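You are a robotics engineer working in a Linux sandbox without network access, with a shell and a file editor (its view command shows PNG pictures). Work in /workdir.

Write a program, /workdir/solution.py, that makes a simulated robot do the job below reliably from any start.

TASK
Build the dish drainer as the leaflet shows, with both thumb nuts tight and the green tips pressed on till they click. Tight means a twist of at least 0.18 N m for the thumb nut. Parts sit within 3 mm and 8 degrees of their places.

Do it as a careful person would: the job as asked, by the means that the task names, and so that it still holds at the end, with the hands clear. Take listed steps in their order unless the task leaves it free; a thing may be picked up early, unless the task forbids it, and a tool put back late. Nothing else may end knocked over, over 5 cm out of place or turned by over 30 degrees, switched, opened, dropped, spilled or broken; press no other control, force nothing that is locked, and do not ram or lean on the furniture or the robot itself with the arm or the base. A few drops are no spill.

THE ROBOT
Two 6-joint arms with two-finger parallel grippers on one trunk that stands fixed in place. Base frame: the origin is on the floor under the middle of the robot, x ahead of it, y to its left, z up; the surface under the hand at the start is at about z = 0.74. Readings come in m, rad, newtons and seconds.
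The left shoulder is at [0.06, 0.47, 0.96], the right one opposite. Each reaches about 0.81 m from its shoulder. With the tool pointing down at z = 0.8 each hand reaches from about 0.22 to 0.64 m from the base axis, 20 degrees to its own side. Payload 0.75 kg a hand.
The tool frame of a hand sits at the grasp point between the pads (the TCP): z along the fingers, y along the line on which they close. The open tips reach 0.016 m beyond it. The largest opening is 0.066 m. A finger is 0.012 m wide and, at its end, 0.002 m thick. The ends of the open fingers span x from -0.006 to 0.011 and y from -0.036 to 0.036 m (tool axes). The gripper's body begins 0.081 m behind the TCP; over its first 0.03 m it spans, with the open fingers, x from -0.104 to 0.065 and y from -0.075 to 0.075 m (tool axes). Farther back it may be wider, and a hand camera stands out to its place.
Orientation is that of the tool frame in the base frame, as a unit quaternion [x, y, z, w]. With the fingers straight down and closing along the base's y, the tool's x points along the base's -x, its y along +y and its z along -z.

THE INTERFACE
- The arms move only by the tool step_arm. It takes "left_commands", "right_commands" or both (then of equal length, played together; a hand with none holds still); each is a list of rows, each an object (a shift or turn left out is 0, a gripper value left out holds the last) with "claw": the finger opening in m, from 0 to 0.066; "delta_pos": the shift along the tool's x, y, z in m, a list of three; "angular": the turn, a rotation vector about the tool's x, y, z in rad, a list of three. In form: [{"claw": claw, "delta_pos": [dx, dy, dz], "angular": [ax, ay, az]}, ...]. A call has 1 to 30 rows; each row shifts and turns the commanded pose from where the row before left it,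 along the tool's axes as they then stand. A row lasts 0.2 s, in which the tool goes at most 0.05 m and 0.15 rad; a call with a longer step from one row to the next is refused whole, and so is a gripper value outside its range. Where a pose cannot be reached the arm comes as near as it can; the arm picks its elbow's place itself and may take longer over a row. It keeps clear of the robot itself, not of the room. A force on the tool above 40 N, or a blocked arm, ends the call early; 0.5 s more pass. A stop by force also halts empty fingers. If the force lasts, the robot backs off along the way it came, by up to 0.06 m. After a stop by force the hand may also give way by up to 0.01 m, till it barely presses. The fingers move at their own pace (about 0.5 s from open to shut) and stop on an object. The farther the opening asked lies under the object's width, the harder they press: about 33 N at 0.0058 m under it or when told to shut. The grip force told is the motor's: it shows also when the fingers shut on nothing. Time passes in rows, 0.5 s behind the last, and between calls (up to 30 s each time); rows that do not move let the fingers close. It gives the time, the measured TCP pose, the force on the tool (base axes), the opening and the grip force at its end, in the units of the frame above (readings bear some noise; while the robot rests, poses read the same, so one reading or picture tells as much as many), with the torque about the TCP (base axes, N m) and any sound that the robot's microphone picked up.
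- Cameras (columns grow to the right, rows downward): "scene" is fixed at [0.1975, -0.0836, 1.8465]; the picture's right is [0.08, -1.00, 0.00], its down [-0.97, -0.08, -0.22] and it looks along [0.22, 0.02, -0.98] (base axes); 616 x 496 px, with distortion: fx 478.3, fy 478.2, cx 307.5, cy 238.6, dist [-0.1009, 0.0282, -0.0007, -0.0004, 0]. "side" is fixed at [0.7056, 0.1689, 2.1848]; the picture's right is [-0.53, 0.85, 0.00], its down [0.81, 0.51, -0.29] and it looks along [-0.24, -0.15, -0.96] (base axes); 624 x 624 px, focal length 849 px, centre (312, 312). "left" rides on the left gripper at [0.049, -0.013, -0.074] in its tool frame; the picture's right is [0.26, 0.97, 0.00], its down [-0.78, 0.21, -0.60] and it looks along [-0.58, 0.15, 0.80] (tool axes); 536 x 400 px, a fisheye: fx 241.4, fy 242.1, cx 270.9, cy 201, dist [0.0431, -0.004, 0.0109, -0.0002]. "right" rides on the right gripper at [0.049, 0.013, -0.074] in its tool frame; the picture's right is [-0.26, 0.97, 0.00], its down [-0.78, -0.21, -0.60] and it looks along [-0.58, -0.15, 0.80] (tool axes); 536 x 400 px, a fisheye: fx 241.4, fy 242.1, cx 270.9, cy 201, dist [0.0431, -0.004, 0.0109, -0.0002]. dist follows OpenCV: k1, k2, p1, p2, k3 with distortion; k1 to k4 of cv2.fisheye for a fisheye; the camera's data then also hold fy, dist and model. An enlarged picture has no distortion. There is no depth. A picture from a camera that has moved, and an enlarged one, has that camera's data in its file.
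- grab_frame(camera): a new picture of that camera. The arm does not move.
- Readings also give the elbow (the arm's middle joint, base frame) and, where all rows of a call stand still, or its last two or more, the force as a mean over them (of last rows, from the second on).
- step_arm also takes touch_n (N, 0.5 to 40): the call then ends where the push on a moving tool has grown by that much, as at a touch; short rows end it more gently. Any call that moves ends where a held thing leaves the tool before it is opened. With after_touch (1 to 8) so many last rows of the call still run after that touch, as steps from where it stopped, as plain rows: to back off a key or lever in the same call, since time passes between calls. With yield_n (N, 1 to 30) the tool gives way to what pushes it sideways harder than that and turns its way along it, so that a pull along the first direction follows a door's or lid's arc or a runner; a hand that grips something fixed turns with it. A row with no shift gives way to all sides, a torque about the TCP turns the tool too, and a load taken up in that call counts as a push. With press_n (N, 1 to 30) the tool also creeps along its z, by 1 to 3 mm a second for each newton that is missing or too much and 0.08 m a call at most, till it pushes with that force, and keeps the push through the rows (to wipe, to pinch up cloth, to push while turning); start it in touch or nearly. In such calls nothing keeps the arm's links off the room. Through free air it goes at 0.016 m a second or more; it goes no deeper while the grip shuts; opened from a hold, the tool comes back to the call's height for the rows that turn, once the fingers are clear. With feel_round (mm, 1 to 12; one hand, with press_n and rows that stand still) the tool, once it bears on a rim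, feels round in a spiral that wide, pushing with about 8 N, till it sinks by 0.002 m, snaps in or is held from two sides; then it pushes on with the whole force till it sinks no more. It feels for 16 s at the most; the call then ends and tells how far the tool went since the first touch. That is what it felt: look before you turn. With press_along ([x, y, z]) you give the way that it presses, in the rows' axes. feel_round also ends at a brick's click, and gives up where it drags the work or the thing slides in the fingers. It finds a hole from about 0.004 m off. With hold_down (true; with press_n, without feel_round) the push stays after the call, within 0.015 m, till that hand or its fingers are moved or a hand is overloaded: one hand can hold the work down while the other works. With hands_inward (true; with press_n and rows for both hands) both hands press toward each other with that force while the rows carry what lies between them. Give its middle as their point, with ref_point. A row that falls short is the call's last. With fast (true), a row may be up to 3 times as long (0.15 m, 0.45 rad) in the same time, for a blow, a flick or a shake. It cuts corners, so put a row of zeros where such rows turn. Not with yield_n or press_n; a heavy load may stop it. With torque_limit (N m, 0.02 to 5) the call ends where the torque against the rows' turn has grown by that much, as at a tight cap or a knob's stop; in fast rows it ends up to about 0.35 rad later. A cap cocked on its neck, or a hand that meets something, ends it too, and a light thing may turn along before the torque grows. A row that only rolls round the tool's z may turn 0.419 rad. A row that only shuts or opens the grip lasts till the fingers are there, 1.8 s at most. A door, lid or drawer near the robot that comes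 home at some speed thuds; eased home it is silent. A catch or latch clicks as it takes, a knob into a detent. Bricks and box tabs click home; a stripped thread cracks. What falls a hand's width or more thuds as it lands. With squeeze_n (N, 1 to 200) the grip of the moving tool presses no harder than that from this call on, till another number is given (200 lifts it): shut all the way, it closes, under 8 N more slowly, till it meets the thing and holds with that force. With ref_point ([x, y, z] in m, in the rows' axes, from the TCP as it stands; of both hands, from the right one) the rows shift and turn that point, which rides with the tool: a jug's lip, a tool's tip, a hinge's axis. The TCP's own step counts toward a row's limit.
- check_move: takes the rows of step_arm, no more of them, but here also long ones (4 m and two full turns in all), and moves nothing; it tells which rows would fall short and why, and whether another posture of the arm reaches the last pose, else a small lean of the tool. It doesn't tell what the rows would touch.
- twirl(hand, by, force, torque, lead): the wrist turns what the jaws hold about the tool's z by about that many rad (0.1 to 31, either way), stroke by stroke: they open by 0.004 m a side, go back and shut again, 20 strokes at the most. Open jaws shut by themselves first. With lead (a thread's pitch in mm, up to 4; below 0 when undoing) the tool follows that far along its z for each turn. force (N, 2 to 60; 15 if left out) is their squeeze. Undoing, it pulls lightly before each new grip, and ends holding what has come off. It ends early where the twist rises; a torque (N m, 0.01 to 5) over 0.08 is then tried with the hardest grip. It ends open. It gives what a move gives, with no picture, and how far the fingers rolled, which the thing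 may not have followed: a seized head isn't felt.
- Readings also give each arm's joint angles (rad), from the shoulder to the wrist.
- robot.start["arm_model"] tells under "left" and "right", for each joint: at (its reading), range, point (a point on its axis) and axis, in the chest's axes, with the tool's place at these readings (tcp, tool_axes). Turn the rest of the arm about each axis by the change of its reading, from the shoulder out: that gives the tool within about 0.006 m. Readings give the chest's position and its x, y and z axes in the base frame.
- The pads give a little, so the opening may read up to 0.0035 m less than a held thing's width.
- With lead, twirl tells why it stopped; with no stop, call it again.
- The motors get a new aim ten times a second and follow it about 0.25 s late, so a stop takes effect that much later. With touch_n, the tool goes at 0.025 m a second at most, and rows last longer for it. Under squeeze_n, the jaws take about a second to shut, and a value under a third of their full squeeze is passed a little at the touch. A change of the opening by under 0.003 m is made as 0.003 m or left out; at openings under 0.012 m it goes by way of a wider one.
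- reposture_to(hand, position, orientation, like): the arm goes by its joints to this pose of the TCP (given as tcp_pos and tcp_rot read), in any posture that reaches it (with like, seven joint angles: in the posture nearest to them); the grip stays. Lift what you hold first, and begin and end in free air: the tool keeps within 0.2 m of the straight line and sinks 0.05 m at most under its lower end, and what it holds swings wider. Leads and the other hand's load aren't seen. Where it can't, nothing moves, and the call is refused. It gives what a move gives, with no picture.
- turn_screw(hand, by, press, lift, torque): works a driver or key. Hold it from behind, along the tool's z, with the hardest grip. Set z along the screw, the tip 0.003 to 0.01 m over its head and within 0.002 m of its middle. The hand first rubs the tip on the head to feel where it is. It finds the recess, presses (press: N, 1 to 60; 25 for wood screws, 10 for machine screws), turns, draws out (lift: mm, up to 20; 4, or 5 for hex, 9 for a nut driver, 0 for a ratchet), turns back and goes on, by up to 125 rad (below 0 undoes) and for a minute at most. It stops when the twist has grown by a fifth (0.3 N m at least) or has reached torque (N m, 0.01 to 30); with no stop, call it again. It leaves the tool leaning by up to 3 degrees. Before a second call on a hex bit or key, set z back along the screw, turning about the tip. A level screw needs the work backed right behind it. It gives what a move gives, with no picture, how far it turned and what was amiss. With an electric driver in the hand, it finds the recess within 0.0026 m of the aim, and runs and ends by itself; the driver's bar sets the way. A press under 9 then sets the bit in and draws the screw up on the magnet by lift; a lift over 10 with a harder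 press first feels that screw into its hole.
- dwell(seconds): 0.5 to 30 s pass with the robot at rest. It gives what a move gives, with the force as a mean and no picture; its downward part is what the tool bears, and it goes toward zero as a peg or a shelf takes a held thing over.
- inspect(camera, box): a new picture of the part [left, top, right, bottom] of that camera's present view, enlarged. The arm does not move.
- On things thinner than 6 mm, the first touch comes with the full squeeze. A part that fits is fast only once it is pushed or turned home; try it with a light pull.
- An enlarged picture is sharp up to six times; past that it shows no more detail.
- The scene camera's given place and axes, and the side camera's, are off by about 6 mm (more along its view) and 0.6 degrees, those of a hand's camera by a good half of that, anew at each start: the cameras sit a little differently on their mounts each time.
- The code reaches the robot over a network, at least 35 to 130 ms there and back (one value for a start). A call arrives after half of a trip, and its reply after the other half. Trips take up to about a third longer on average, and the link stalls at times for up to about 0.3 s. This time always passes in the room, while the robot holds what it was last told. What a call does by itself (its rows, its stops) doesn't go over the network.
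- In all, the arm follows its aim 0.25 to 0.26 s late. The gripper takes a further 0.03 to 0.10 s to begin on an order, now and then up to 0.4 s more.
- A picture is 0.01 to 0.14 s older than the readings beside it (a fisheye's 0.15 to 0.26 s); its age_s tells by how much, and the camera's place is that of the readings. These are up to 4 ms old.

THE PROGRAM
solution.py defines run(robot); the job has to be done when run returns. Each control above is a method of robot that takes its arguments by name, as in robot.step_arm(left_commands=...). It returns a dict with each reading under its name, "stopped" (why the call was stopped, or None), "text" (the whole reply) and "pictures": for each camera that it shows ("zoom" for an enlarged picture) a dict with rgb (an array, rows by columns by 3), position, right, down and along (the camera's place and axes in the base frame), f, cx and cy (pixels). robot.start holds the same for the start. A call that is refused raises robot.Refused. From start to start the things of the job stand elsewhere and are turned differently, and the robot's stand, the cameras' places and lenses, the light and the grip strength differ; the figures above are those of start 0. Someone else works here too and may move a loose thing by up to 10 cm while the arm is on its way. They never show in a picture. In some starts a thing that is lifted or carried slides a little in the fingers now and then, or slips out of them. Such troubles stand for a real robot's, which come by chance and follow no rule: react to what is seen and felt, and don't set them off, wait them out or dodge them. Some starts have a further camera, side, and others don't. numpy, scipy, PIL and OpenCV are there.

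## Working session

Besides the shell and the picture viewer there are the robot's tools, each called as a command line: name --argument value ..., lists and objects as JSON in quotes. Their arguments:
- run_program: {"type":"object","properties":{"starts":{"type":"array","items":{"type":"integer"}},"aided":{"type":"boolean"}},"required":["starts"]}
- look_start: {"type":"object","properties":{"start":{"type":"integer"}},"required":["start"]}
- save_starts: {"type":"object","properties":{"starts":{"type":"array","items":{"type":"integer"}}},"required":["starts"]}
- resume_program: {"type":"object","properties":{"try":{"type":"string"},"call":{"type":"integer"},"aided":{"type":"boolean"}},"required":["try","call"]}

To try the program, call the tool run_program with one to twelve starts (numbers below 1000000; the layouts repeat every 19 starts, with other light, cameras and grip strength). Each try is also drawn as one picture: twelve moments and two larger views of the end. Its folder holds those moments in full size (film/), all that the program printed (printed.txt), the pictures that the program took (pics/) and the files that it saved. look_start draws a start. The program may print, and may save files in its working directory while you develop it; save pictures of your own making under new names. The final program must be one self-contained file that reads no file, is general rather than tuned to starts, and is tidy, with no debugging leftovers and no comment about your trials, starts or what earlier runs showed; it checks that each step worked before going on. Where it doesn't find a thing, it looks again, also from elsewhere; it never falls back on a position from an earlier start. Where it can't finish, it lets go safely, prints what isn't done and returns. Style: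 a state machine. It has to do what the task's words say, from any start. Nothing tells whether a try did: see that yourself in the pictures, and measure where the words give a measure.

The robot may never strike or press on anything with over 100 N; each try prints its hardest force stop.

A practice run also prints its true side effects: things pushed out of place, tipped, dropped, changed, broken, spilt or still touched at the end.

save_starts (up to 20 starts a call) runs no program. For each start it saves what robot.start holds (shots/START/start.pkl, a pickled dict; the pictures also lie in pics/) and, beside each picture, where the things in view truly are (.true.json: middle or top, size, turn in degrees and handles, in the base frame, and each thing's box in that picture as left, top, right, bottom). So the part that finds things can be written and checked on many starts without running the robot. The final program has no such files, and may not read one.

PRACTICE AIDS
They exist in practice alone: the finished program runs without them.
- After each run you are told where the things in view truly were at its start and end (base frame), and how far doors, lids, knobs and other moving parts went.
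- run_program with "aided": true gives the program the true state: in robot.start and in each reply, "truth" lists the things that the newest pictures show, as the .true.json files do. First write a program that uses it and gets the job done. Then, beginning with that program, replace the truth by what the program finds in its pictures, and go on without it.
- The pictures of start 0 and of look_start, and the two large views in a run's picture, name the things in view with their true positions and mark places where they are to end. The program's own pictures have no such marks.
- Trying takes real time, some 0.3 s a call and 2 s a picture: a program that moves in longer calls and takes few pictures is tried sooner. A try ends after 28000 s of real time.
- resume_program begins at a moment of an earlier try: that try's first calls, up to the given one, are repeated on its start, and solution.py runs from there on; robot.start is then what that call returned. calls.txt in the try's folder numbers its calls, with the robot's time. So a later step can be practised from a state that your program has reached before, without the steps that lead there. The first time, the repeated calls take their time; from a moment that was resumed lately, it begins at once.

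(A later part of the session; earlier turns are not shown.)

```bash
cd /workdir; cat src/h_job.py
```

```text
# ---------------------------------------------------------------- the job

TABLE = .74
STROKE = 2.6        # half of the wrist's turn in one stroke on a nut
THREAD = 6.5 * MM   # how far a nut runs down its stud
PITCH = 1 * MM
SEARCHED = .14      # how far from its centre one search looks
PATIENCE = 7        # setbacks that one part may cause


class Job:
    """The state machine. Each state is a method that returns the next one."""

    def __init__(self, robot):
        self.robot, self.world = robot, World()
        self.arms = {side: Arm(robot, self.world, side) for side in ('left', 'right')}
        self.world.arms = list(self.arms.values())
        self.overview = robot.start['pictures']['scene']
        self.scene = self.world.add(Body('scene', None, None, camera_pose(self.overview)), spreads((6, 6, 9), .6))
        self.table, self.base, left, right = (
            self.world.add(Body(name, shape, None, mm(z=TABLE / MM)), np.zeros(6)) for name, shape in
            (('table', box((150, 900), (-800, 800), (-40, 0))), ('base', BASE), ('tray', TRAY), ('tray', TRAY)))
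        self.trays = {'left': left, 'right': right}
        self.parts = [self.world.add(part, spreads((1.5, 1.5, .2), (1, 1, 2)))
                      for part in make_parts(self.base, left, right)]
        self.part = self.home = self.work = self.relay = None
        self.setbacks = self.shifts = self.strokes = 0

    def step(self, state):
        try:
            return state()
        except (Setback, self.robot.Refused, np.linalg.LinAlgError) as trouble:
            print(f'Setback in {state.__name__}: {trouble}')
            note('SETBACK', state.__name__, trouble)
            self.setbacks += 1
            if state in (self.give_up, self.finish):
                return self.finish if state == self.give_up else None
            return self.recover if self.setbacks <= PATIENCE else self.give_up

    # ---- seeing

    def see(self, arm, body, slacks=((),), need=.5, view=None, margin=.07):
        """Looks for a body in an enlarged picture of a hand's camera."""
        view = view or arm.look(at(body.pose(), body.shape.edges[:, :3]))
        return self.world.observe(view, body, slacks, need, margin)

    def see_board(self, arm, board, view=None):
        slacks = [()] + [(planar(*s),) for s in ((3, 1), (12, 4), (50, 12))]
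        return self.world.observe(view or arm.look(), board, slacks, riders=self.world.children(board))

    def see_base(self, arm, view=None):
        if not self.see_board(arm, self.base, view):
            raise Setback('the base is not to be seen')

    def see_resting(self, arm, part):
        return self.see(arm, part, [(), (planar(4, 4), pose(part.middle()))], .45)

    def see_held(self, arm, part, view=None, carried=False):
        """Finds how a part lies between the fingers. A touch swings it; on the way it may slide, mostly down."""
        grip = arm.pose() @ pose(PAD)
        slacks = [(spreads((s, .1, s), (.3, 1.5 * s * part.kind.swing, .3)), grip) for s in (.6, 3, 8)]
        if carried:
            self.world.loosen(part, spreads((0, 0, 2), 0), pose(grip[:3, 3]))
        return self.see(arm, part, slacks if carried else slacks[:1], .42, view, margin=.2)

    def see_holder(self, arm, part):
        """Finds how the part on which another one goes leans in its own seat."""
        holder = part.holder
        slacks = [(spreads(.2, (lean, lean, .5)), holder.pose() @ mm(z=9)) for lean in (.7, 3)]
        if holder is not self.base and not self.see(arm, holder, slacks, .42):
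            raise Setback(f'the {holder.name} is not to be seen')

    def free_spots(self, part, centre, step):
        """The points near a centre on which a part might have come to rest, and what bears it there."""
        ticks = np.arange(-SEARCHED, SEARCHED, step)
        spots = np.stack(np.meshgrid(centre[0] + ticks, centre[1] + ticks, [TABLE]), -1).reshape(-1, 3)
        supports = np.full(len(spots), self.table)
        for board in (self.base, *self.trays.values()):
            over = board.shape.distance(at(inv(board.pose()), spots + 10 * MM * UP)) < 0
            spots[over, 2], supports[over] = board.pose()[2, 3], board
        free = np.all([other.shape.distance(at(inv(other.pose()), spots + 10 * MM * UP)) > 4 * MM
                       for other in self.parts if other is not part], 0)
        return spots[free], supports[free]

    def try_sighting(self, view, part, T):
        """Fits a part near T. Returns the share of its whole outline that is seen, and the pose found."""
        camera, hulls = inv(view.camera.pose()), self.world.hiding([part], view.camera)
        root = np.kron(np.eye(2), camera[:3, :3]) * spreads((2, 2, 1), (1, 1, 4))
        about = at(camera @ T, part.shape.middle())
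        twist, _, share = fit_shape(view, part.shape, camera @ T, hulls, about, root @ root.T, self.world.rng)
        if share < .4:
            return 0, T
        T = twisted(camera @ T, twist, about)
        seen, whole = (Outline(view, part.shape, T, hiding).weight.sum() for hiding in (hulls, []))
        T = inv(camera) @ T
        filled = part.shape + Shape(skin=part.shape.middle()[None])
        room = self.world.clearance([(filled, T)], [part, self.table, self.base, *self.trays.values()])
        return share * seen / whole * (room > -3 * MM), T

    def sightings(self, view, part, centre, step=4 * MM):
        """Where a part may lie near a centre, judged by this view: supports and poses, the likeliest first."""
        spots, supports = self.free_spots(part, centre, step)
        camera, found = inv(view.camera.pose()), []
        twists = np.pad((spots - centre) @ camera[:3, :3].T, ((0, 0), (0, 3)))
        for poses in part.kind.resting_poses(step):
            scores = np.array([Outline(view, part.shape, camera @ pose(centre) @ T, []).rate(
                twists, np.zeros(3), view.focal[0] / 200, clear=.08) for T in poses])
            for _ in range(30):
                way, k = np.unravel_index(scores.argmax(), scores.shape)
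                scores[:, norm(spots - spots[k]) < 9 * MM] = 0
                found.append((*self.try_sighting(view, part, pose(spots[k]) @ poses[way]), supports[k]))
        while found:
            share, T, support = max(found, key=lambda sighting: sighting[0])
            if share < .45:
                return
            note('sighting', share, (T[:3, 3] / MM).round(), T[:3, 2])
            yield support, T
            found = [other for other in found if norm(at(other[1] - T, part.shape.middle())) > 8 * MM]

    # ---- moving

    def park(self, arm):
        arm.travel(pose((.31, .45 * arm.sign, 1.03), DOWN))

    def hand(self, side):
        """This arm, with the other one out of its way."""
        for arm in self.arms.values():
            if arm.side != side and arm.pose()[1, 3] * arm.sign < .3:
                self.park(arm)
        return self.arms[side]

    def pick(self, arm, part, grasp, kind):
        """Takes a part up, with the tool at this pose in the part's frame."""
        note('grasp', grasp[:3, 3] / MM, np.arccos(-grasp[2, 2]) / DEG)
        arm.claw = min(kind.width + 14 * MM, .066)
        top = at(part.pose(), part.shape.skin)[:, 2].max() - (part.pose() @ grasp)[2, 3]
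        arm.travel(above(part.pose() @ grasp, top + .03))
        if not self.see_resting(arm, part):
            raise Setback(f'the {part.name} is not where it was')
        arm.slide(above(part.pose() @ grasp, .01))
        arm.slide(part.pose() @ grasp, .005)
        note('at', twist_between(part.pose() @ grasp, arm.pose(), arm.pose()[:3, 3]) * [1e3, 1e3, 1e3, 57, 57, 57])
        giver = part.parent
        if giver not in self.world.arms:
            part.origin = giver, part.T
        self.grip(arm, part, kind)
        if giver in self.world.arms:
            giver.set_claw(.026)
            giver.slide(pose(unit(giver.pose()[:3, 2] * [-1, -1, 0]) * .07) @ giver.pose(), .01)
            self.park(giver)
        else:
            arm.lift(.035)
        self.world.loosen(part, spreads((.7, 1.5, .7), (kind.swing, kind.swing, 2)), arm.pose() @ pose(PAD))
        if not self.see_held(arm, part, carried=True):
            raise Setback(f'the {part.name} is not between the fingers')
        note('held', twist_between(inv(grasp), part.T, PAD) * [1e3, 1e3, 1e3, 57, 57, 57], arm.width / MM, arm.grip)

    def grip(self, arm, part, kind):
        arm.set_claw(0)
        if abs(arm.width - kind.width + 1.5 * MM) > 2.5 * MM:
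            raise Setback(f'the fingers missed the {part.name}')
        self.world.attach(part, arm)
        arm.heard = ''

    def release(self, arm, part, parent, T, spread):
        """Lets a part go, which then lies at T on a parent, and lifts the hand clear of it."""
        arm.relax()
        self.world.put(part, parent, T, spread)
        arm.set_claw(min(arm.width + 17 * MM, .066))
        arm.lift(at(part.pose(), part.shape.skin)[:, 2].max() + .03 - arm.pose()[2, 3])

    def sight(self, mouth, aside):
        """Measures where the foot of a held part is and, in the same picture if it is held aside, its seat."""
        arm, part = mouth.arm, mouth.part
        foot = part.shape.skin[part.shape.skin[:, 2] < 25 * MM]
        view = arm.look(np.vstack([at(mouth.entry(), foot), at(part.pose(), foot)]))
        if aside:
            self.see(arm, self.base, [(planar(.5, .1),)], .7, view)
        self.see_held(arm, part, view, carried=aside)

    def work_pose(self):
        """The pose of the base, clear of the trays, at which both nuts lie within an upright hand's reach."""
        start = self.base.pose()
        border = BASE.edges[norm(BASE.edges[:, :2] / [.17, .11]) > .99, :3]
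        border = border[np.abs(border[:, :2] / [.17, .11]).max(1) > .95]

        def room(T):
            return min((np.abs(at(inv(tray.pose()) @ T, border)[:, :2]) - [.115, .135]).max(1).min()
                       for tray in self.trays.values())

        def beyond(T, side, place, reach):
            return max(norm((at(T, np.r_[place, 0] * MM) - self.arms[side].shoulder)[:2]) - reach, 0)

        def cost(T):
            shift = twist_between(start, T, start[:3, 3])
            return (10 * sum(beyond(T, side, hole, .558) for side, hole in POST_HOLES.items())
                    + 2 * beyond(T, 'left', HOOP_PLACES[0], .56) + np.abs(shift) @ [1, .3, 0, 0, 0, .05])

        poses = [pose((x, start[1, 3] + y, start[2, 3]), Rz(yaw * DEG)) for x in np.arange(.35, .46, .01)
                 for y in np.arange(-.05, .051, .005) for yaw in range(-104, -80, 2)]
        now = room(start) - 2 * MM
        return next((T for T in sorted(poses, key=cost)
                     if all(room(blend(start, T, s)) > min(now + .01 * s, .015) for s in (1, .75, .5, .25))), start)

    def base_goal(self):
        """The base is drawn near for the work, and goes back before the pegs fill the holes it is held by."""
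        return self.home if self.part.kind is PEGS else self.work

    # ---- states: getting ready

    def survey(self):
        """Finds the base and the trays from above, then lets each hand's camera learn its arm's errors."""
        view, anywhere = View(self.overview, self.scene), spreads((60, 60, .3), (.02, .02, 7))
        self.world.put(self.base, None, mm(450, 0, 765, Rz(-np.pi / 2)), anywhere)
        for side, tray in self.trays.items():
            self.world.put(tray, None, mm(450, 320 * self.arms[side].sign, 760, Rz(-np.pi / 2)), anywhere)
        self.world.observe(view, self.base, need=.3)
        for tray in self.trays.values():
            tray.T[1, 3] += self.base.T[1, 3]
            self.world.observe(view, tray, need=.3, riders=self.world.children(tray))
        self.world.loosen(self.base, planar(4, .5))
        for arm in self.arms.values():
            arm.sync()
        for side, tray in self.trays.items():
            arm, seen = self.hand(side), 0
            for x, y, distance, tilt, yaw in ((20, 60, 200, 25, -30), (0, 100, 170, 0, 50),
                                              (0, 80, 170, 15, -80), (0, 30, 150, 35, -45)):
                R = facing(tilt, yaw * arm.sign)
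                T = pose(self.base.T[:3, 3] + np.array([x, y * arm.sign, 0]) * MM - R[:, 2] * distance * MM, R)
                arm.travel(arm.raised(T, 0))
                seen += self.see_board(arm, self.base)
            arm.travel(arm.raised(arm.viewpoint(tray.T[:3, 3], .32, facing(-5, 0)), 0))
            if seen < 3 or not self.see_board(arm, tray):
                raise Setback(f'the {side} hand does not find the base and its tray')
        self.home, self.work = self.base.pose(), self.work_pose()
        return self.choose

    def choose(self):
        """Takes the next step of the leaflet."""
        part = next((part for part in self.parts if not part.fitted), None)
        if part is not self.part:
            self.part, self.setbacks, self.shifts, self.strokes = part, 0, 0, 0
        if part is None:
            return self.finish
        off = twist_between(self.base.pose(), self.base_goal(), self.base.T[:3, 3]) * [1, 1, 0, 0, 0, .15]
        holes_free = not any(other.fitted and other.kind is PEGS for other in self.parts)
        return self.shift_base if holes_free and self.shifts < 3 and norm(off) > 14 * MM else self.fetch

    def shift_base(self):
        """Takes the base by two of its peg holes and slides it over the table."""
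        arm, self.shifts = self.hand('right'), self.shifts + 1
        grasp = mm(*np.mean(PEG_HOLES[::2], 0), -5, facing(0, 180)) @ mm(-2.5, 0, -16.3)
        arm.claw = .0635
        for attempt in range(5):
            arm.travel(above(self.base.pose() @ grasp, .04), margin=6 * MM if attempt else 12 * MM)
            self.see_base(arm)
            T = self.base.pose() @ grasp
            if norm((T - arm.pose())[:2, 3]) > 12 * MM:
                continue
            arm.slide(above(T, .009), .008)
            arm.settle(above(T, .009), at(T, PAD), 1.2 * MM, 3)
            arm.slide(above(T, -.002), .003)
            note('pins', twist_between(T, arm.pose(), T[:3, 3])[:3] / MM, arm.force)
            if arm.pose()[2, 3] < T[2, 3] + 2 * MM:
                return self.drag_base
            arm.lift(.03)
        raise Setback('the fingers did not get into the holes of the base')

    def drag_base(self):
        arm, goal = self.arms['right'], self.base_goal()
        arm.set_claw(0, squeeze_n=20)
        start, end = arm.pose(), goal @ inv(self.base.pose()) @ arm.pose()
        self.world.attach(self.base, arm)
        try:
            end[2, 3], scale = start[2, 3], np.array([1, 1, 0, 0, 0, .15])
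            way = twist_between(start, end, start[:3, 3]) * scale
            for _ in range(30):
                left = twist_between(arm.pose(), end, start[:3, 3]) * scale @ unit(way)
                path = arm.path([blend(start, end, np.clip(1 - (left - .015) / norm(way), 0, 1))])
                note('left', left / MM, arm.force, arm.width, (arm.aim - arm.q) * 1e3)
< truncated lines 281-286 >
...finally:
            T = self.base.pose()
            self.world.put(self.base, None, pose((*T[:2, 3], goal[2, 3]), Rz(yaw_of(T))),
                           spreads((4, 4, .3), (.02, .02, 2)))
            arm.set_claw(.0635, squeeze_n=200)
        arm.lift(.04)
        self.see_base(arm)
        note('base', twist_between(goal, self.base.pose(), goal[:3, 3]) * [1e3, 1e3, 1e3, 57, 57, 57])
        return self.choose

    # ---- states: bringing a part

    def fetch(self):
        """Takes the part with the hand that fits it or, if that cannot, with the other one."""
        part = self.part
        plan = plan_grasp(self.arms[part.side], part, part.goal(), part.kind)
        if plan:
            part.seat = inv(part.holder.pose()) @ plan[1]
            self.pick(self.hand(part.side), part, plan[0], part.kind)
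            return self.carry
        arm = self.hand('left' if part.side == 'right' else 'right')
        if part.kind is DIVIDERS:
            goal, kind = mm(310, 10, 820), DIVIDER_PLATES
        else:
            spots = (self.base.pose() @ mm(u, -40) for u in range(-100, 100, 5))
            goal, kind = min(spots, key=lambda T: abs(T[1, 3])), part.kind
        plan = plan_grasp(arm, part, goal, kind)
        if not plan:
            raise Setback(f'no hand has a way to hold the {part.name}')
        self.relay = plan[1]
        self.pick(arm, part, plan[0], kind)
        return self.carry

    def carry(self):
        part = self.part
        if part.parent.side != part.side:
            return self.hand_over if part.kind is DIVIDERS else self.stand
        return self.start_nut if part.kind is NUTS else self.lean_in if any(part.kind.lean) else self.lower_in

    def stand(self):
        """Stands a part on the base, where both hands reach it."""
        part, arm, spot = self.part, self.part.parent, inv(self.base.pose()) @ self.relay
        arm.travel(above(self.relay, .02) @ inv(part.T))
        view = arm.look()
        self.see_base(arm, view)
        self.see_held(arm, part, view, carried=True)
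        arm.slide(above(self.base.pose() @ spot, -.002) @ inv(part.T), .003)
        note('set', twist_between(spot, inv(self.base.pose()) @ part.pose(), spot[:3, 3]) * [1e3, 1e3, 1e3, 57, 57, 57])
        self.release(arm, part, self.base, spot, spreads((2, 2, .2), (.2, .2, 3)))
        return self.fetch

    def hand_over(self):
        """Holds out a part that cannot stand, and takes it with the hand that fits it."""
        part, giver, arm = self.part, self.part.parent, self.arms[self.part.side]
        giver.travel(above(self.relay, .02) @ inv(part.T))
        self.see_held(giver, part, carried=True)
        plan = plan_grasp(arm, part, part.goal(), part.kind)
        if not plan:
            raise Setback(f'the {arm.side} hand has no way to take the {part.name}')
        part.seat = inv(part.holder.pose()) @ plan[1]
        self.pick(arm, part, plan[0], part.kind)
        return self.carry

    # ---- states: fitting a part

    def lean_in(self):
        """Leans a part, dips its low edge into the hole, draws it to the wall and sets it upright."""
        arm, part, lean = self.part.parent, self.part, self.part.kind.lean
        mouth = Mouth.roomiest(arm, part, (0, 5, 0, *lean), (-4, 14, 18))
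        arm.travel(mouth.tool(-4, 14, 18))
        self.see_base(arm)
        for attempt in range(6):
            self.sight(mouth, aside=True)
            x = self.world.rng.normal(-.6, .15 * min(attempt + 2 * self.setbacks, 4))
            short, wall = (x - .12 * lean[0], -2), (x + .4, .3, -2.2, *lean)
            arm.slide(mouth.tool(*short, 7, *lean), .005)
            self.sight(mouth, aside=False)
            note('hover', mouth.offset())
            mouth.push((*short, 7, *lean), (4, (*short, -1.2, *lean), (0, 0, 0)),
                       (2, (*short, -1.4, *lean), (0, 0, -1.5)))
            note('down', mouth.offset())
            mouth.push((*short, -1.4, *lean), (5, wall, (0, 2.5, -1.5)), (1, wall, (0, 2.5, -1.5)))
            note('drag', mouth.offset())
            mouth.push(wall, (14, (0, 0, -3.5, 0, 0), (0, 1, -3)), (4, (0, 0, -7, 0, 0), (0, 0, -3)))
            self.sight(mouth, aside=False)
            note('right', mouth.offset(), attempt)
            if mouth.offset()[2] < -4:
                return self.push_home
            arm.relax()
            arm.slide(above(arm.pose(), .012), .004)
            arm.slide(mouth.tool(-4, 14, 18), .007)
        raise Setback(f'the {part.name} did not find its hole')

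    def approach(self):
        """Brings the held part beside its seat, and measures both."""
        arm, part = self.part.parent, self.part
        mouth = Mouth.roomiest(arm, part, (0, 23, 17))
        arm.travel(mouth.tool(0, 23, 17))
        self.see_base(arm)
        self.see_holder(arm, part)
        self.see_held(arm, part, carried=True)
        return arm, part, mouth

    def lower_in(self):
        """Lowers a part straight into its seat, until all of its foot has passed the mouth."""
        arm, part, mouth = self.approach()
        for attempt in range(4):
            x, y = self.world.rng.normal(size=2) * .2 * min(attempt + 2 * self.setbacks, 5)
            arm.slide(mouth.tool(x, y, 7), .005)
            self.see_held(arm, part)
            note('hover', mouth.offset(), twist_between(mouth.entry(), part.pose(), UP)[3:] / DEG)
            mouth.push((x, y, 7, 0, 0), (9, (x, y, -6, 0, 0), (0, 0, 0)))
            self.see_held(arm, part)
            note('down', mouth.offset(), attempt)
            if mouth.sunk() > 2:
                return self.push_home
            arm.slide(above(arm.pose(), .012), .004)
        raise Setback(f'the {part.name} did not find its seat')

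    def push_home(self):
        """Pushes a part down in short steps, harder where it sticks, until it sits or, if a tip, clicks."""
        arm, part = self.part.parent, self.part
        mouth, force, depth = Mouth(arm, part), 3, part.kind.depth
        while force < (32 if part.kind is TIPS else 16) and mouth.offset()[2] > -depth - 4:
            before = mouth.offset()[2]
            mouth.push((0, 0, before, 0, 0), (4, (0, 0, max(before - 9, -depth), 0, 0), (0, 0, -force)))
            part.snapped = 'snap' in arm.heard
            self.see_held(arm, part)
            note('home', force, mouth.offset(), arm.force)
            stuck, left = mouth.offset()[2] > before - 1, depth - mouth.sunk()
            if part.snapped if part.kind is TIPS else left < (min(1 + .4 * force, 4) if stuck else 1):
                return self.let_go
            if mouth.sunk() < 1:
                break
            force += 4 * stuck
        raise Setback(f'the {part.name} does not go home')

    def start_nut(self):
        """Sets a nut on its stud, with the wrist wound back for the first stroke."""
        arm, nut, mouth = self.approach()
        arm.slide(mouth.tool(0, 0, 12))
        nut.seat = nut.seat @ pose(R=Rz(arm.q[5] + STROKE))
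        arm.roll(-STROKE, .4)
        for attempt in range(4):
            x, y = self.world.rng.normal(size=2) * .5 * attempt
            arm.slide(mouth.tool(x, y, 6), .005)
            self.see_held(arm, nut)
            mouth.push((x, y, 6, 0, 0), (8, (x, y, -5, 0, 0), (0, 0, -1)))
            note('on', mouth.offset(), attempt)
            if mouth.offset()[2] < -1.2:
                self.strokes = 0
                return self.turn_nut
        raise Setback('the thumb nut did not find its stud')

    def turn_nut(self):
        """One stroke on a nut. Where the twist rises, it is tightened slowly."""
        arm, nut = self.part.parent, self.part
        stopped = arm.roll(STROKE, .3 if self.thread_left() > 2.5 * MM else .12, torque_limit=.14)
        self.strokes += 1
        note('stroke', self.thread_left() / MM, (nut.pose() - nut.goal())[:3, 3] / MM, arm.q[5], arm.width / MM, bool(stopped))
        if stopped and arm.roll(min(arm.q[5] + 1, 2.95), .035, torque_limit=.28):
            note('tight', (nut.pose() - nut.goal())[:3, 3] / MM, arm.q[5], arm.width / MM)
            return self.let_go
        arm.relax()
        self.leave_on_stud(nut)
        if self.strokes > 14:
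            raise Setback('the thumb nut does not get tight')
        return self.regrip_nut

    def thread_left(self):
        return max(THREAD - self.strokes * PITCH * STROKE / np.pi, 0)

    def leave_on_stud(self, nut):
        self.world.put(nut, nut.holder, above(nut.seat, self.thread_left()), spreads((2, 2, 1), 1))

    def regrip_nut(self):
        """Winds the open hand back, and takes the nut anew."""
        arm, nut = self.arms[self.part.side], self.part

        def grasp():
            T = pose(nut.pose()[:3, 3] + 11 * MM * UP, Rz(yaw_of(arm.pose())) @ Rx(np.pi))
            return T @ pose(-PAD * [.6, 1, 1])

        arm.set_claw(.046)
        if norm((grasp() - arm.pose())[:3, 3]) > 15 * MM:
            arm.travel(above(grasp(), .035))
        arm.roll(-STROKE, .4)
        if not self.see(arm, nut, [(), (spreads(3, 1),)], .45):
            raise Setback('the thumb nut is not to be seen on its stud')
        note('regrip', nut.T[:3, 3] / MM, twist_between(grasp(), arm.pose(), grasp()[:3, 3])[:3] / MM)
        arm.slide(grasp(), .003)
        self.grip(arm, nut, NUTS)
        arm.relax(press=3)
        return self.turn_nut

    def let_go(self):
        part = self.part
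        self.release(part.parent, part, part.holder, part.seat, spreads((.6, .6, 2), 1))
        return self.check

    def check(self):
        """Sees that the part sits in its place."""
        arm, part = self.arms[self.part.side], self.part
        self.see_base(arm)
        if not self.see(arm, part, [(), (spreads((1, 1, 4), (5, 5, 2)),)], .45, margin=.12):
            raise Setback(f'the {part.name} is not to be seen in its place')
        note('seated', twist_between(part.seat, part.T, part.seat[:3, 3]) * [1e3, 1e3, 1e3, 57, 57, 57])
        shift, lean = part.misfit()
        if not part.snapped and (shift > (4.5 if part.kind is NUTS else 2.8) * MM or lean > 6 * DEG):
            raise Setback(f'the {part.name} is {shift / MM:.1f} mm and {lean / DEG:.0f} degrees off its place')
        part.fitted = True
        return self.choose

    # ---- states: after a setback

    def recover(self):
        """Backs both hands off, and goes on from where the part is now."""
        part = self.part
        if part and part.parent in self.world.arms:
            arm = part.parent
            if part.kind is NUTS and part.misfit()[0] < 9 * MM:
                self.leave_on_stud(part)
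            elif arm.width < 1.2 * MM:
                self.world.attach(part, self.table)
        for arm in self.arms.values():
            arm.relax()
            if arm.claw == 0 and not self.world.children(arm):
                arm.set_claw(min(max(arm.width + 14 * MM, .03), .066))
            if arm.pose()[2, 3] < .96:
                arm.lift(.04)
        if part is None:
            for arm in self.arms.values():
                self.park(arm)
            self.overview = self.robot.grab_frame(camera='scene')['pictures']['scene']
            return self.survey
        if part.parent not in self.world.arms:
            return self.search
        self.see_held(part.parent, part, carried=True)
        return self.carry

    def search(self):
        """Looks for the part where it was last and where it came from, then over the whole table."""
        part, last = self.part, self.part.middle()
        for parent, T in (part.parent, part.T), part.origin:
            self.world.put(part, parent, T, spreads(1.5, 1.5))
            if self.see(self.view_from_above(part.middle(), 0), part, [(), (spreads(3, 4),)], .55):
                if parent is part.holder and (part.snapped or part.kind is NUTS):
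                    return self.check if part.snapped else self.regrip_nut
                return self.choose
        places = [np.array([x, y, .76]) for x in (.33, .55) for y in np.linspace(-.5, .5, 5)]
        places.sort(key=lambda place: norm(place - last))
        for place, yaw in [(last, 0), (last, 45)] + [(place, 0) for place in places]:
            if self.spot(self.view_from_above(place, yaw), np.r_[place[:2], .76]):
                return self.choose
        self.setbacks = PATIENCE
        raise Setback(f'the {part.name} is nowhere to be seen')

    def view_from_above(self, place, yaw):
        """Brings the nearer hand's camera over a place, and measures the boards about it."""
        side = self.part.side if abs(place[1]) < .1 else 'left' if place[1] > 0 else 'right'
        arm, centre = self.hand(side), np.r_[place[:2], .76]
        arm.travel(arm.raised(arm.viewpoint(centre, .3, facing(-5, -yaw * arm.sign)), 0))
        view = arm.look()
        for board in (self.base, *self.trays.values()):
            if norm(board.middle() - centre) < .25:
                self.see_board(arm, board, view)
        return arm

    def spot(self, arm, centre):
        """Takes a close look at the likeliest sightings of the part. Tells whether one was right."""
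        part = self.part
        parent, before = part.parent, part.T
        view = arm.look(centre + disc(SEARCHED, 0), margin=1.1)
        for support, T in itertools.islice(self.sightings(view, part, centre), 3):
            self.world.put(part, support, inv(support.pose()) @ T, spreads((3, 3, 1.5), (1, 1, 5)),
                           pose(at(T, part.shape.middle())))
            if self.see(arm, part, need=.62):
                return True
        self.world.put(part, parent, before, spreads(2, 2))
        return False

    # ---- states: the end

    def give_up(self):
        """Sets down what a hand still holds, on the freest spot nearby."""
        for arm in self.arms.values():
            for part in self.world.children(arm):
                T = pose(UP * (TABLE + .03 - at(part.pose(), part.shape.skin)[:, 2].min())) @ arm.pose()
                spots = [pose((x, y, 0)) @ T for x in np.arange(-.16, .05, .02) for y in np.arange(-.2, .21, .02)]
                spots = [P for P in spots if P[0, 3] > .27 and strain(arm, P) < np.inf]
                arm.travel(max(spots, default=T, key=lambda P: self.world.clearance(
                    [(part.shape, above(P, .015) @ part.T), (arm.shape, above(P, .015))], [arm, part])))
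                arm.slide(above(arm.pose(), -.032), .004)
                self.release(arm, part, self.table, inv(self.table.T) @ part.pose(), spreads(5, 5))
        return self.finish

    def finish(self):
        """Takes the hands clear."""
        for arm in self.arms.values():
            if arm.claw == 0:
                arm.set_claw(.066)
            self.park(arm)


def run(robot):
    job = Job(robot)
    state = job.survey
    while state:
        state = job.step(state)
    missing = [part.name for part in job.parts if not part.fitted]
    print('Not fitted: ' + ', '.join(missing) if missing else 'The dish drainer is built.')


def note(*words):
    pass
```

```bash
cd /workdir; cat src/f_arm.py src/g_kinds.py
```

```text
# ---------------------------------------------------------------- the arms

class Setback(Exception):
    """A step did not work out."""


def box(x, y, z):
    return solid(list(itertools.product(x, y, z)))


# The hand in the tool's frame. PAD is where the toed-in fingers touch what they hold.
PAD = np.array([2.5, 0, 11]) * MM
FINGER = solid([(x, y, z) for z, xs, ys in ((16.3, (-2, 7.5), (0, 1.8)), (-30, (-19, 18), (5, 22)),
                                            (-55, (-25, 30), (7, 29)), (-81, (-20, 20), (7, 29)))
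                for x in xs for y in ys])
PALM = (box((-35, 35), (-75, 75), (-115, -81)) + box((-35, 35), (-45, 45), (-230, -115))
        + box((-104, -35), (-25, 25), (-140, -81)) + Shape(skin=box((38, 66), (-24, 24), (-95, -66)).skin))


def make_hand(width):
    finger = FINGER.moved(pose((0, width / 2, 0)))
    return PALM + finger + finger.moved(np.diag([1., -1., 1., 1.]))


class Arm:
    """One arm: its readings, the errors in them, and its moves in true poses."""

    OFFSET = np.array([1.5, 1.5, 2, 3, 2, 2]) * DEG       # how far a joint's reading may be off
    FLEX = np.array([0, 2, 5, 5, 8, 0]) * 1e-3            # ... and how much more for each N m
    PLAY = np.array([.5, .5, .7, 1.2, 1.2, 1.5]) * 1e-3   # ... and what changes as it moves
    GIVE = np.array([14, 2.5, 2, 10.5, 7, 60]) * 1e-3     # how far a joint yields to each N m
    FRICTION = np.array([3, 5.3, 4, 2, 3, 3]) * 1e-3      # how far a moving joint trails its aim
    DRAG = np.array([0, 1.1, .5, 0, 0, 0]) * 1e-3         # ... and how much more for each N m

    def __init__(self, robot, world, side):
        self.robot, self.world, self.side, self.parent = robot, world, side, None
        self.sign = 1 if side == 'left' else -1
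        self.shoulder = np.array([.06, .47 * self.sign, .96])
        self.errors = np.zeros((3, 6))
        world.add(self, np.r_[self.OFFSET, self.FLEX, self.PLAY])
        self.q, self.bias, self.claw, self.heard = None, np.zeros(6), .066, ''
        self.read(robot.start)
        self.adopt()
        picture = robot.start['pictures'][side]
        self.lens = View(picture, None)
        mount = inv(self.forward(self.q)) @ camera_pose(picture)
        self.camera = world.add(Body(side, None, self, mount), spreads(3.5, .4))

    def forward(self, q):
        return chain(self.shoulder, q)[0]

    def read(self, reply):
        """Takes the joint angles that agree best with all of a reply's readings."""
        value = {key: np.array(reply[f'{self.side}_{key}'], float)
                 for key in ('joint angles', 'tcp_pos', 'tcp_rot', 'elbow', 'width', 'grip_force', 'wrist_force')}
        q = value['joint angles'][[0, 1, 3, 4, 5, 6]] * [-self.sign, 1, 1, -self.sign, 1, -self.sign]
        T, _, points = chain(self.shoulder, q)
        told = pose(value['tcp_pos'], Rotation.from_quat(value['tcp_rot']).as_matrix())
        J = np.vstack([np.eye(6), joint_twists(self.shoulder, q, T[:3, 3]),
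                       joint_twists(self.shoulder, q, points[2])[:3] * (np.arange(6) < 2)])
        misfit = np.r_[np.zeros(6), twist_between(T, told, T[:3, 3]), value['elbow'] - points[2]]
        noise = np.repeat([6e-4, 1e-4, 7e-4, 2e-4], [6, 3, 3, 3])
        q = q + np.linalg.lstsq(J / noise[:, None], misfit / noise, rcond=None)[0]
        if self.q is not None:
            self.renew_play(np.exp(-np.maximum(np.abs(q - self.q) - .002, 0).sum() / .6))
        self.q, self.torques = q, gravity_torques(self.shoulder, q)
        self.width, self.grip, self.force = float(value['width']), float(value['grip_force']), value['wrist_force']
        self.shape = make_hand(self.width)
        return reply

    def renew_play(self, kept):
        """The part of the reading error that no model explains changes as the arm moves."""
        slot = self.world.slots[self]
        play = slice(slot.stop - 6, slot.stop)
        self.errors[2] *= kept
        self.world.P[play] *= kept
        self.world.P[:, play] *= kept
        self.world.P[play, play] += np.diag(self.PLAY ** 2 * (1 - kept ** 2))

    def error(self, torques):
        return self.errors[0] + self.errors[1] * torques + self.errors[2]

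    def joints(self):
        return self.q + self.error(self.torques)

    def pose(self):
        return self.forward(self.joints())

    def correct(self, change):
        self.errors += change.reshape(3, 6)

    def twists(self, about):
        J = joint_twists(self.shoulder, self.joints(), about)
        return np.hstack([J, J * self.torques, J])

    def reading_for(self, T, near=None):
        """The joint readings at which the tool truly is at T, or None if it cannot get there."""
        q = solve_joints(self.shoulder, T, self.q if near is None else near)
        if q is None:
            return None
        q = q - self.error(gravity_torques(self.shoulder, q))
        return q if np.all((q > JOINT_LOW) & (q < JOINT_HIGH)) else None

    def aim_for(self, q):
        """The command under which the arm hangs at these joint readings."""
        return q - self.GIVE * gravity_torques(self.shoulder, q) + self.bias

    def adopt(self):
        """Assumes that the command has been set back to where the arm is."""
        self.target, self.aim, self.synced = self.q, self.q, False

    def sync(self):
        """Makes the command known again, by giving it outright. For free air only."""
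        aim = self.aim_for(self.q)
        T = self.forward(aim)
        self.read(self.robot.reposture_to(hand=self.side, position=T[:3, 3].tolist(),
                                          orientation=Rotation.from_matrix(T[:3, :3]).as_quat().tolist()))
        self.target, self.aim, self.synced = self.q, aim, True

    def sweep(self, start, goal, pace):
        """Joint angles from start to goal, spaced within a row's limits."""
        poses = [self.forward(q) for q in np.linspace(start, goal, 7)]
        steps = [twist_between(A, B, A[:3, 3]) for A, B in zip(poses, poses[1:])]
        count = 6 * max(max(norm(s[:3]) / pace, norm(s[3:]) / .14) for s in steps)
        return list(np.linspace(start, goal, int(count) + 2)[1:])

    def send(self, aims, **options):
        """Takes the command through these joint angles."""
        path = [self.aim]
        for aim in aims:
            path += self.sweep(path[-1], aim, .047)
        steps = [inv(self.forward(a)) @ self.forward(b) for a, b in zip(path, path[1:])]
        rows = [{'claw': self.claw, 'delta_pos': T[:3, 3].tolist(), 'angular': rotvec(T[:3, :3]).tolist()}
                for T in steps]
        self.aim = path[-1]
        return self.play(rows, **options)

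    def play(self, rows, **options):
        for first in range(0, len(rows), 30):
            reply = self.read(self.robot.step_arm(**{f'{self.side}_commands': rows[first:first + 30]}, **options))
            self.heard += str(reply.get('heard', ''))
            if reply['stopped']:
                self.adopt()
                if 'torque grew' in reply['stopped']:
                    break
                raise Setback(reply['stopped'])
        return reply

    def follow(self, path, pushes=None, rest=2):
        """Moves through joint readings, each joint led by its friction; pushes are a force and its point for each."""
        aims, lead = [], np.zeros(6)
        for k, q in enumerate(path):
            lead = np.clip(lead + (q - self.target) / .003, -1, 1)
            load = np.zeros(6) if pushes is None else joint_twists(self.shoulder, q, pushes[k][1])[:3].T @ pushes[k][0]
            trail = lead * (self.FRICTION + self.DRAG * np.abs(gravity_torques(self.shoulder, q)))
            aims.append(self.aim_for(q) + self.GIVE * load + trail)
            self.target = q
        reply = self.send(aims + aims[-1:] * rest + [aims[-1] - trail * (pushes is None)])
        if pushes is None and self.synced and np.abs(self.target - self.q).max() < .02:
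            self.bias += .12 * (self.target - self.q)
        return reply

    def path(self, poses):
        """The joint readings for a run of poses, or None if one is out of reach."""
        path = [self.q]
        for T in poses:
            path.append(self.reading_for(T, path[-1]))
            if path[-1] is None:
                return None
        return path[1:]

    def raised(self, T, height):
        """T lifted to at least this height, and drawn in as far as it then has to be."""
        inward = unit((self.shoulder - T[:3, 3]) * [1, 1, 0])
        poses = (pose(UP * max(height - T[2, 3], 0) + inward * k * 5 * MM) @ T for k in range(40))
        return next((P for P in poses if self.reading_for(P) is not None), T)

    def travel(self, T, margin=12 * MM, pace=.035):
        """Goes to T: up, across and down, no higher than it takes to stay clear of everything."""
        if not self.synced:
            self.lift(.03)
            self.sync()
        start, held = self.pose(), self.world.children(self)
        movers = [(make_hand(max(self.width, self.claw)), np.eye(4))] + [(body.shape, body.T) for body in held]
        for height in np.arange(min(start[2, 3], T[2, 3]), 1.15, .02):
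            A, B = self.raised(start, height), self.raised(T, height)
            up, down = self.path(line(start, A, .02)), self.path([B] + line(B, T, .02))
            if up is None or down is None:
                continue
            across = self.sweep(up[-1], down[0], pace)
            tools = (self.forward(q + self.error(self.torques)) for q in across[::-1] + up[-1:])
            if all(self.world.clearance([(shape, tool @ P) for shape, P in movers], [self, *held]) > margin
                   for tool in tools):
                self.target = self.q
                return self.follow(up + across + down[1:])
        raise Setback(f'the {self.side} hand found no free way')

    def slide(self, T, pace=.015, **options):
        """Moves the tool straight to T."""
        path, self.target = self.path(line(self.pose(), T, pace)), self.q
        if path is None:
            raise Setback(f'a pose lies beyond the {self.side} hand')
        return self.follow(path, **options)

    def lift(self, height):
        self.slide(self.raised(self.pose(), self.pose()[2, 3] + height), .007)

    def settle(self, T, point, within, tries=6):
        """Steers a point that rides with the tool to where it would be with the tool at T."""
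        goal = self.reading_for(T)
        weights = np.array([1, 1, .5, .1, .1, .15]) / within
        for _ in range(tries):
            J = weights[:, None] * joint_twists(self.shoulder, self.q, point)
            miss = J @ (goal - self.q)
            if norm(miss) < 1:
                return True
            choices = [np.array(c, bool) for c in itertools.product((0, 1), repeat=6)][1:]
            steps = [np.linalg.lstsq(J * c, miss, rcond=None)[0] for c in choices]
            step = min(steps, key=lambda s: norm(miss - J @ s) ** 2 + norm(.0025 * norm(J.T) * (np.abs(s) > 1e-6)) ** 2)
            self.target, wanted = self.q, self.q + step
            self.follow([wanted])
        return False

    def roll(self, angle, pace, **options):
        """Turns the last joint alone to this angle. Tells whether a stop ended the turn early."""
        count = int(abs(angle - self.aim[5]) / pace) + 1
        rows = [{'claw': self.claw, 'angular': [0, 0, (angle - self.aim[5]) / count]}] * count
        self.aim = np.r_[self.aim[:5], angle]
        return self.play(rows, **options)['stopped']

    def relax(self, press=0):
        """Takes back whatever push the command bears, but for a downward force."""
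        load = -press * joint_twists(self.shoulder, self.q, self.pose()[:3, 3])[2]
        self.target = self.q
        self.send([self.aim_for(self.q) + self.GIVE * load] * 2)

    def viewpoint(self, point, distance, R):
        """The pose at which the tool, turned to R, has a point straight before its camera."""
        return pose(point - R @ at(self.camera.T, UP * distance), R)

    def set_claw(self, width, **options):
        self.claw = width
        return self.send([self.aim] * 3, **options)

    def look(self, points=None, margin=1.3):
        """A new view from the hand's camera, enlarged on these points of the room if any are given."""
        if points is None:
            return View(self.robot.grab_frame(camera=self.side)['pictures'][self.side], self.camera)
        uv = self.lens.pixels(at(inv(self.camera.pose()), points))
        half = np.clip(np.ptp(uv, axis=0).max() * margin / 2 + 8, 45, 190)
        middle = np.clip((uv.min(0) + uv.max(0)) / 2, half, self.lens.size - half)
        box = np.r_[middle - half, middle + half].astype(int).tolist()
        return View(self.robot.inspect(camera=self.side, box=box)['pictures']['zoom'], self.camera)


# ---------------------------------------------------------------- how each kind of part is handled

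def above(T, height):
    return pose(UP * height) @ T


def facing(tilt, yaw):
    """The tool pointing down, leant forward by the tilt and then turned by the yaw (degrees)."""
    return Rz(yaw * DEG) @ Ry(-tilt * DEG) @ DOWN


ROUND, SQUARE, ALONG, ACROSS = range(0, 360, 15), (0, 90, 180, 270), (0, 180), (90, 270)
UPRIGHT, ON_SIDE, ON_FACE, UPSIDE_DOWN = np.eye(3), Ry(np.pi / 2), Rx(np.pi / 2), Rx(np.pi)


class Kind:
    """A kind of part: where the fingers take it, the turns that leave it the same, and how it goes in (mm, degrees)."""

    def __init__(self, name, shape, width, grips, yaws, depth, rests, lean=(0, 0), tilts=range(0, 41, 5), pad=PAD):
        self.name, self.shape, self.width, self.depth, self.lean = name, shape, width * MM, depth, lean
        self.rests = rests
        self.swing = np.ptp(shape.skin, axis=0).max() / (80 * MM)
        self.turns = [pose(R=Rz((yaw - yaws[0]) * DEG)) for yaw in yaws]
        self.grasps = [(tilt / 20 + k / 4, mm(*grip, facing(tilt, yaw)) @ pose(-pad))
                       for k, grip in enumerate(grips) for yaw in yaws for tilt in tilts]

    def resting_poses(self, step):
        """For each way in which the part can lie, its poses over the origin, turned by about a step each."""
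        for R in self.rests:
            shape = self.shape.moved(pose(R=R))
            T = pose(-np.r_[shape.middle()[:2], shape.skin[:, 2].min()], R)
            period = 2 * np.pi / (len(self.turns) if abs(R[2, 2]) > .9 else 1)
            yaws = np.arange(0, period, 2.5 * step / np.ptp(shape.skin[:, :2], axis=0).max())
            yield [pose(R=Rz(yaw)) @ T for yaw in yaws]


POSTS = Kind('post', POST, 14, [(0, 0, z) for z in (70, 85, 100, 115)], SQUARE, 18, [UPRIGHT, ON_SIDE],
             (5, 10), range(0, 71, 5))
RAILS = Kind('rail', RAIL, 24, [(x, 0, 6) for x in (30, -30, 45, -45)], ALONG, 21, [UPRIGHT])
NUTS = Kind('thumb nut', NUT, 28, [(0, 0, 11)], ROUND, 9, [UPRIGHT], tilts=[0], pad=PAD * [.4, 1, 1])
CUPS = Kind('cup', CUP, 55.8, [(0, 0, 68)], ALONG, 18, [UPRIGHT], (2, 4))
DIVIDERS = Kind('divider', DIVIDER, 12, [(0, 0, 94)], ACROSS, 75, [Ry(87.4 * DEG)], tilts=[30])
DIVIDER_PLATES = Kind('divider', DIVIDER, 4, [(0, 0, 58)], ACROSS, 75, [], tilts=[62])
HOOPS = Kind('hoop', HOOP, 12, [(0, 0, 88)], ACROSS, 18, [Ry(88.6 * DEG)], (0, 10))
PEGS = Kind('peg', PEG, 14, [(0, 0, z) for z in (55, 70, 85)], ROUND, 18, [UPRIGHT, ON_SIDE], (0, 11), range(0, 61, 10))
TIPS = Kind('tip', TIP, 21, [(0, 0, 8)], ROUND, 12, [UPRIGHT], pad=PAD * [.6, 1, 1])


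class Part(Body):
    """A part with its seat in the frame of what holds it there, and the hand that puts it in."""

    def __init__(self, kind, parent, T, holder, seat, side):
        super().__init__(kind.name, kind.shape, parent, T)
        self.kind, self.holder, self.seat, self.side, self.fitted = kind, holder, seat, side, False
        self.origin, self.snapped = (parent, T), False

    def outline(self):
        """What lies deep between the fingers is in their shadow, and does not count."""
        if isinstance(self.parent, Arm):
            x, _, z = at(self.T, self.shape.edges[:, :3]).T
            return self.shape.showing((z > -5 * MM) | (x > 25 * MM))
        return self.shape

    def goal(self):
        return self.holder.pose() @ self.seat

    def misfit(self):
        """How far the part's middle is from its place, and by what angle its axis is off."""
        error = inv(self.goal()) @ self.pose()
        return norm(at(error, self.shape.middle()) - self.shape.middle()), np.arccos(min(error[2, 2], 1))


def make_parts(base, left, right):
    """All parts in the leaflet's order, each at its usual place on its tray."""
    turned, middle = Rz(np.pi / 2), np.mean(list(POST_HOLES.values()), 0)
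    posts = [Part(POSTS, right, mm(29.6, y, -15), base, mm(*hole, -18), side)
             for y, (side, hole) in zip((40, 100), POST_HOLES.items())]
    rail = Part(RAILS, right, mm(89.5, 0, 8, turned), base, mm(*middle, 107), 'right')
    nuts = [Part(NUTS, right, mm(31, y), post, mm(z=137), side) for y, post, side in zip((-100, -35), posts, POST_HOLES)]
    cup = Part(CUPS, left, mm(-55, 80), base, mm(*POCKET, -18), 'right')
    divider = Part(DIVIDERS, left, mm(59.5, 79.5, -15, turned), cup, mm(z=5), 'right')
    hoops = [Part(HOOPS, left, mm(86 - 44 * k, -60, -15), base, mm(*place, -18), 'left')
             for k, place in enumerate(HOOP_PLACES)]
    pegs = [Part(PEGS, right, mm(-85.4, 91 - 62 * k, -15), base, mm(*hole, -18), 'right')
            for k, hole in enumerate(PEG_HOLES)]
    tips = [Part(TIPS, right, mm(-28.5, 69 - 58 * k), peg, mm(z=100), 'right') for k, peg in enumerate(pegs)]
    return [*posts, rail, *nuts, cup, divider, *hoops, *pegs, *tips]


def strain(arm, T):
    """How awkward a tool pose is for an arm: infinite where it cannot work."""
    q = arm.reading_for(T, np.array([0, 0, 1.5, 0, 1.2, 0]))
    stretch = norm(T[:3, 3] + .015 * UP - T[:3, 2] * HAND - arm.shoulder)
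    if q is None or stretch > .596:
        return np.inf
    return max(stretch - .565, 0) / .025 + .25 * q[5] ** 2 + .1 * q[3] ** 2 + 3 * max(.5 - q[4], 0)


def plan_grasp(arm, part, goal, kind):
    """The best way to hold a part from where it is to a goal: the tool in its frame and its pose there, or None."""
    start, options = part.pose(), []
    hand = make_hand(min(kind.width + 10 * MM, .066))
    floor = -np.inf if part.parent in arm.world.arms else at(start, part.shape.skin)[:, 2].min() - MM
    for cost, grasp in kind.grasps:
        cost += strain(arm, start @ grasp) if at(start @ grasp, hand.skin)[:, 2].min() > floor else np.inf
        if cost < np.inf:
            options += [(cost + strain(arm, goal @ turn @ grasp), grasp, goal @ turn) for turn in kind.turns]
    best = np.inf, None
    for cost, grasp, end in sorted(options, key=lambda option: option[0])[:150]:
        if cost >= best[0]:
            break
        skip = [*arm.world.arms, part, part.parent, part.holder]
        room = min(arm.world.clearance([(hand, T @ grasp)], skip) for T in (start, end))
        cost += max(8 - room / MM, 0) / 2
        if room > 0 and cost < best[0]:
            best = cost, (grasp, end)
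    return best[1]


class Mouth:
    """Moves a held part about the place where it enters its seat.

    Steps are (x, y, z) in mm and leans toward x and y in degrees. x points away from the
    shoulder, y to one side along the line on which the fingers close, z up.
    """

    def __init__(self, arm, part, side=1):
        self.arm, self.part, self.side = arm, part, side

    @classmethod
    def roomiest(cls, arm, part, *steps):
        """The side from which these steps keep the widest gap."""
        return max((cls(arm, part, side) for side in (1, -1)),
                   key=lambda mouth: min(.012, *(mouth.room(*step) for step in steps)))

    def entry(self):
        return above(self.part.goal(), self.part.kind.depth * MM)

    def axes(self):
        entry = self.entry()
        y = unit((entry @ inv(self.part.T))[:3, 1] * [1, 1, 0])
        x = np.cross(y, UP)
        return np.array([x * np.sign(x @ (entry[:3, 3] - self.arm.shoulder)), y * self.side, UP])

    def tool(self, x=0, y=0, z=0, lean_x=0, lean_y=0):
        axes, entry = self.axes(), self.entry()
        twist = np.r_[[x, y, z] @ axes * MM, np.cross(UP, [lean_x, lean_y, 0] @ axes) * DEG]
        return twisted(entry, twist, entry[:3, 3]) @ inv(self.part.T)

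    def offset(self):
        return self.axes() @ (self.part.pose() - self.entry())[:3, 3] / MM

    def sunk(self):
        """How far the highest point of the part's foot lies below the mouth."""
        foot = self.part.shape.skin[self.part.shape.skin[:, 2] < .1 * MM]
        return -at(inv(self.entry()) @ self.part.pose(), foot)[:, 2].max() / MM

    def room(self, *step):
        """The gap that hand and part keep at a step; none if the hand cannot get there."""
        T = self.tool(*step)
        if self.arm.reading_for(T) is None:
            return -1
        movers = [(self.arm.shape, T), (self.part.shape, T @ self.part.T)]
        return self.arm.world.clearance(movers, [self.arm, self.part, self.part.holder])

    def push(self, start, *stages):
        """Goes from a step through stages, each a count of rows, a step and the force to bear with by then."""
        here, steps = np.r_[start, 0, 0, 0], []
        for count, step, force in stages:
            steps += list(np.linspace(here, np.r_[step, force], count + 1)[1:])
            here = steps[-1]
        path, self.arm.target = self.arm.path([self.tool(*step[:5]) for step in steps]), self.arm.q
        if path is None:
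            raise Setback(f'the seat of the {self.part.name} lies beyond the hand')
        return self.arm.follow(path, [(step[5:] @ self.axes(), self.entry()[:3, 3]) for step in steps])
```

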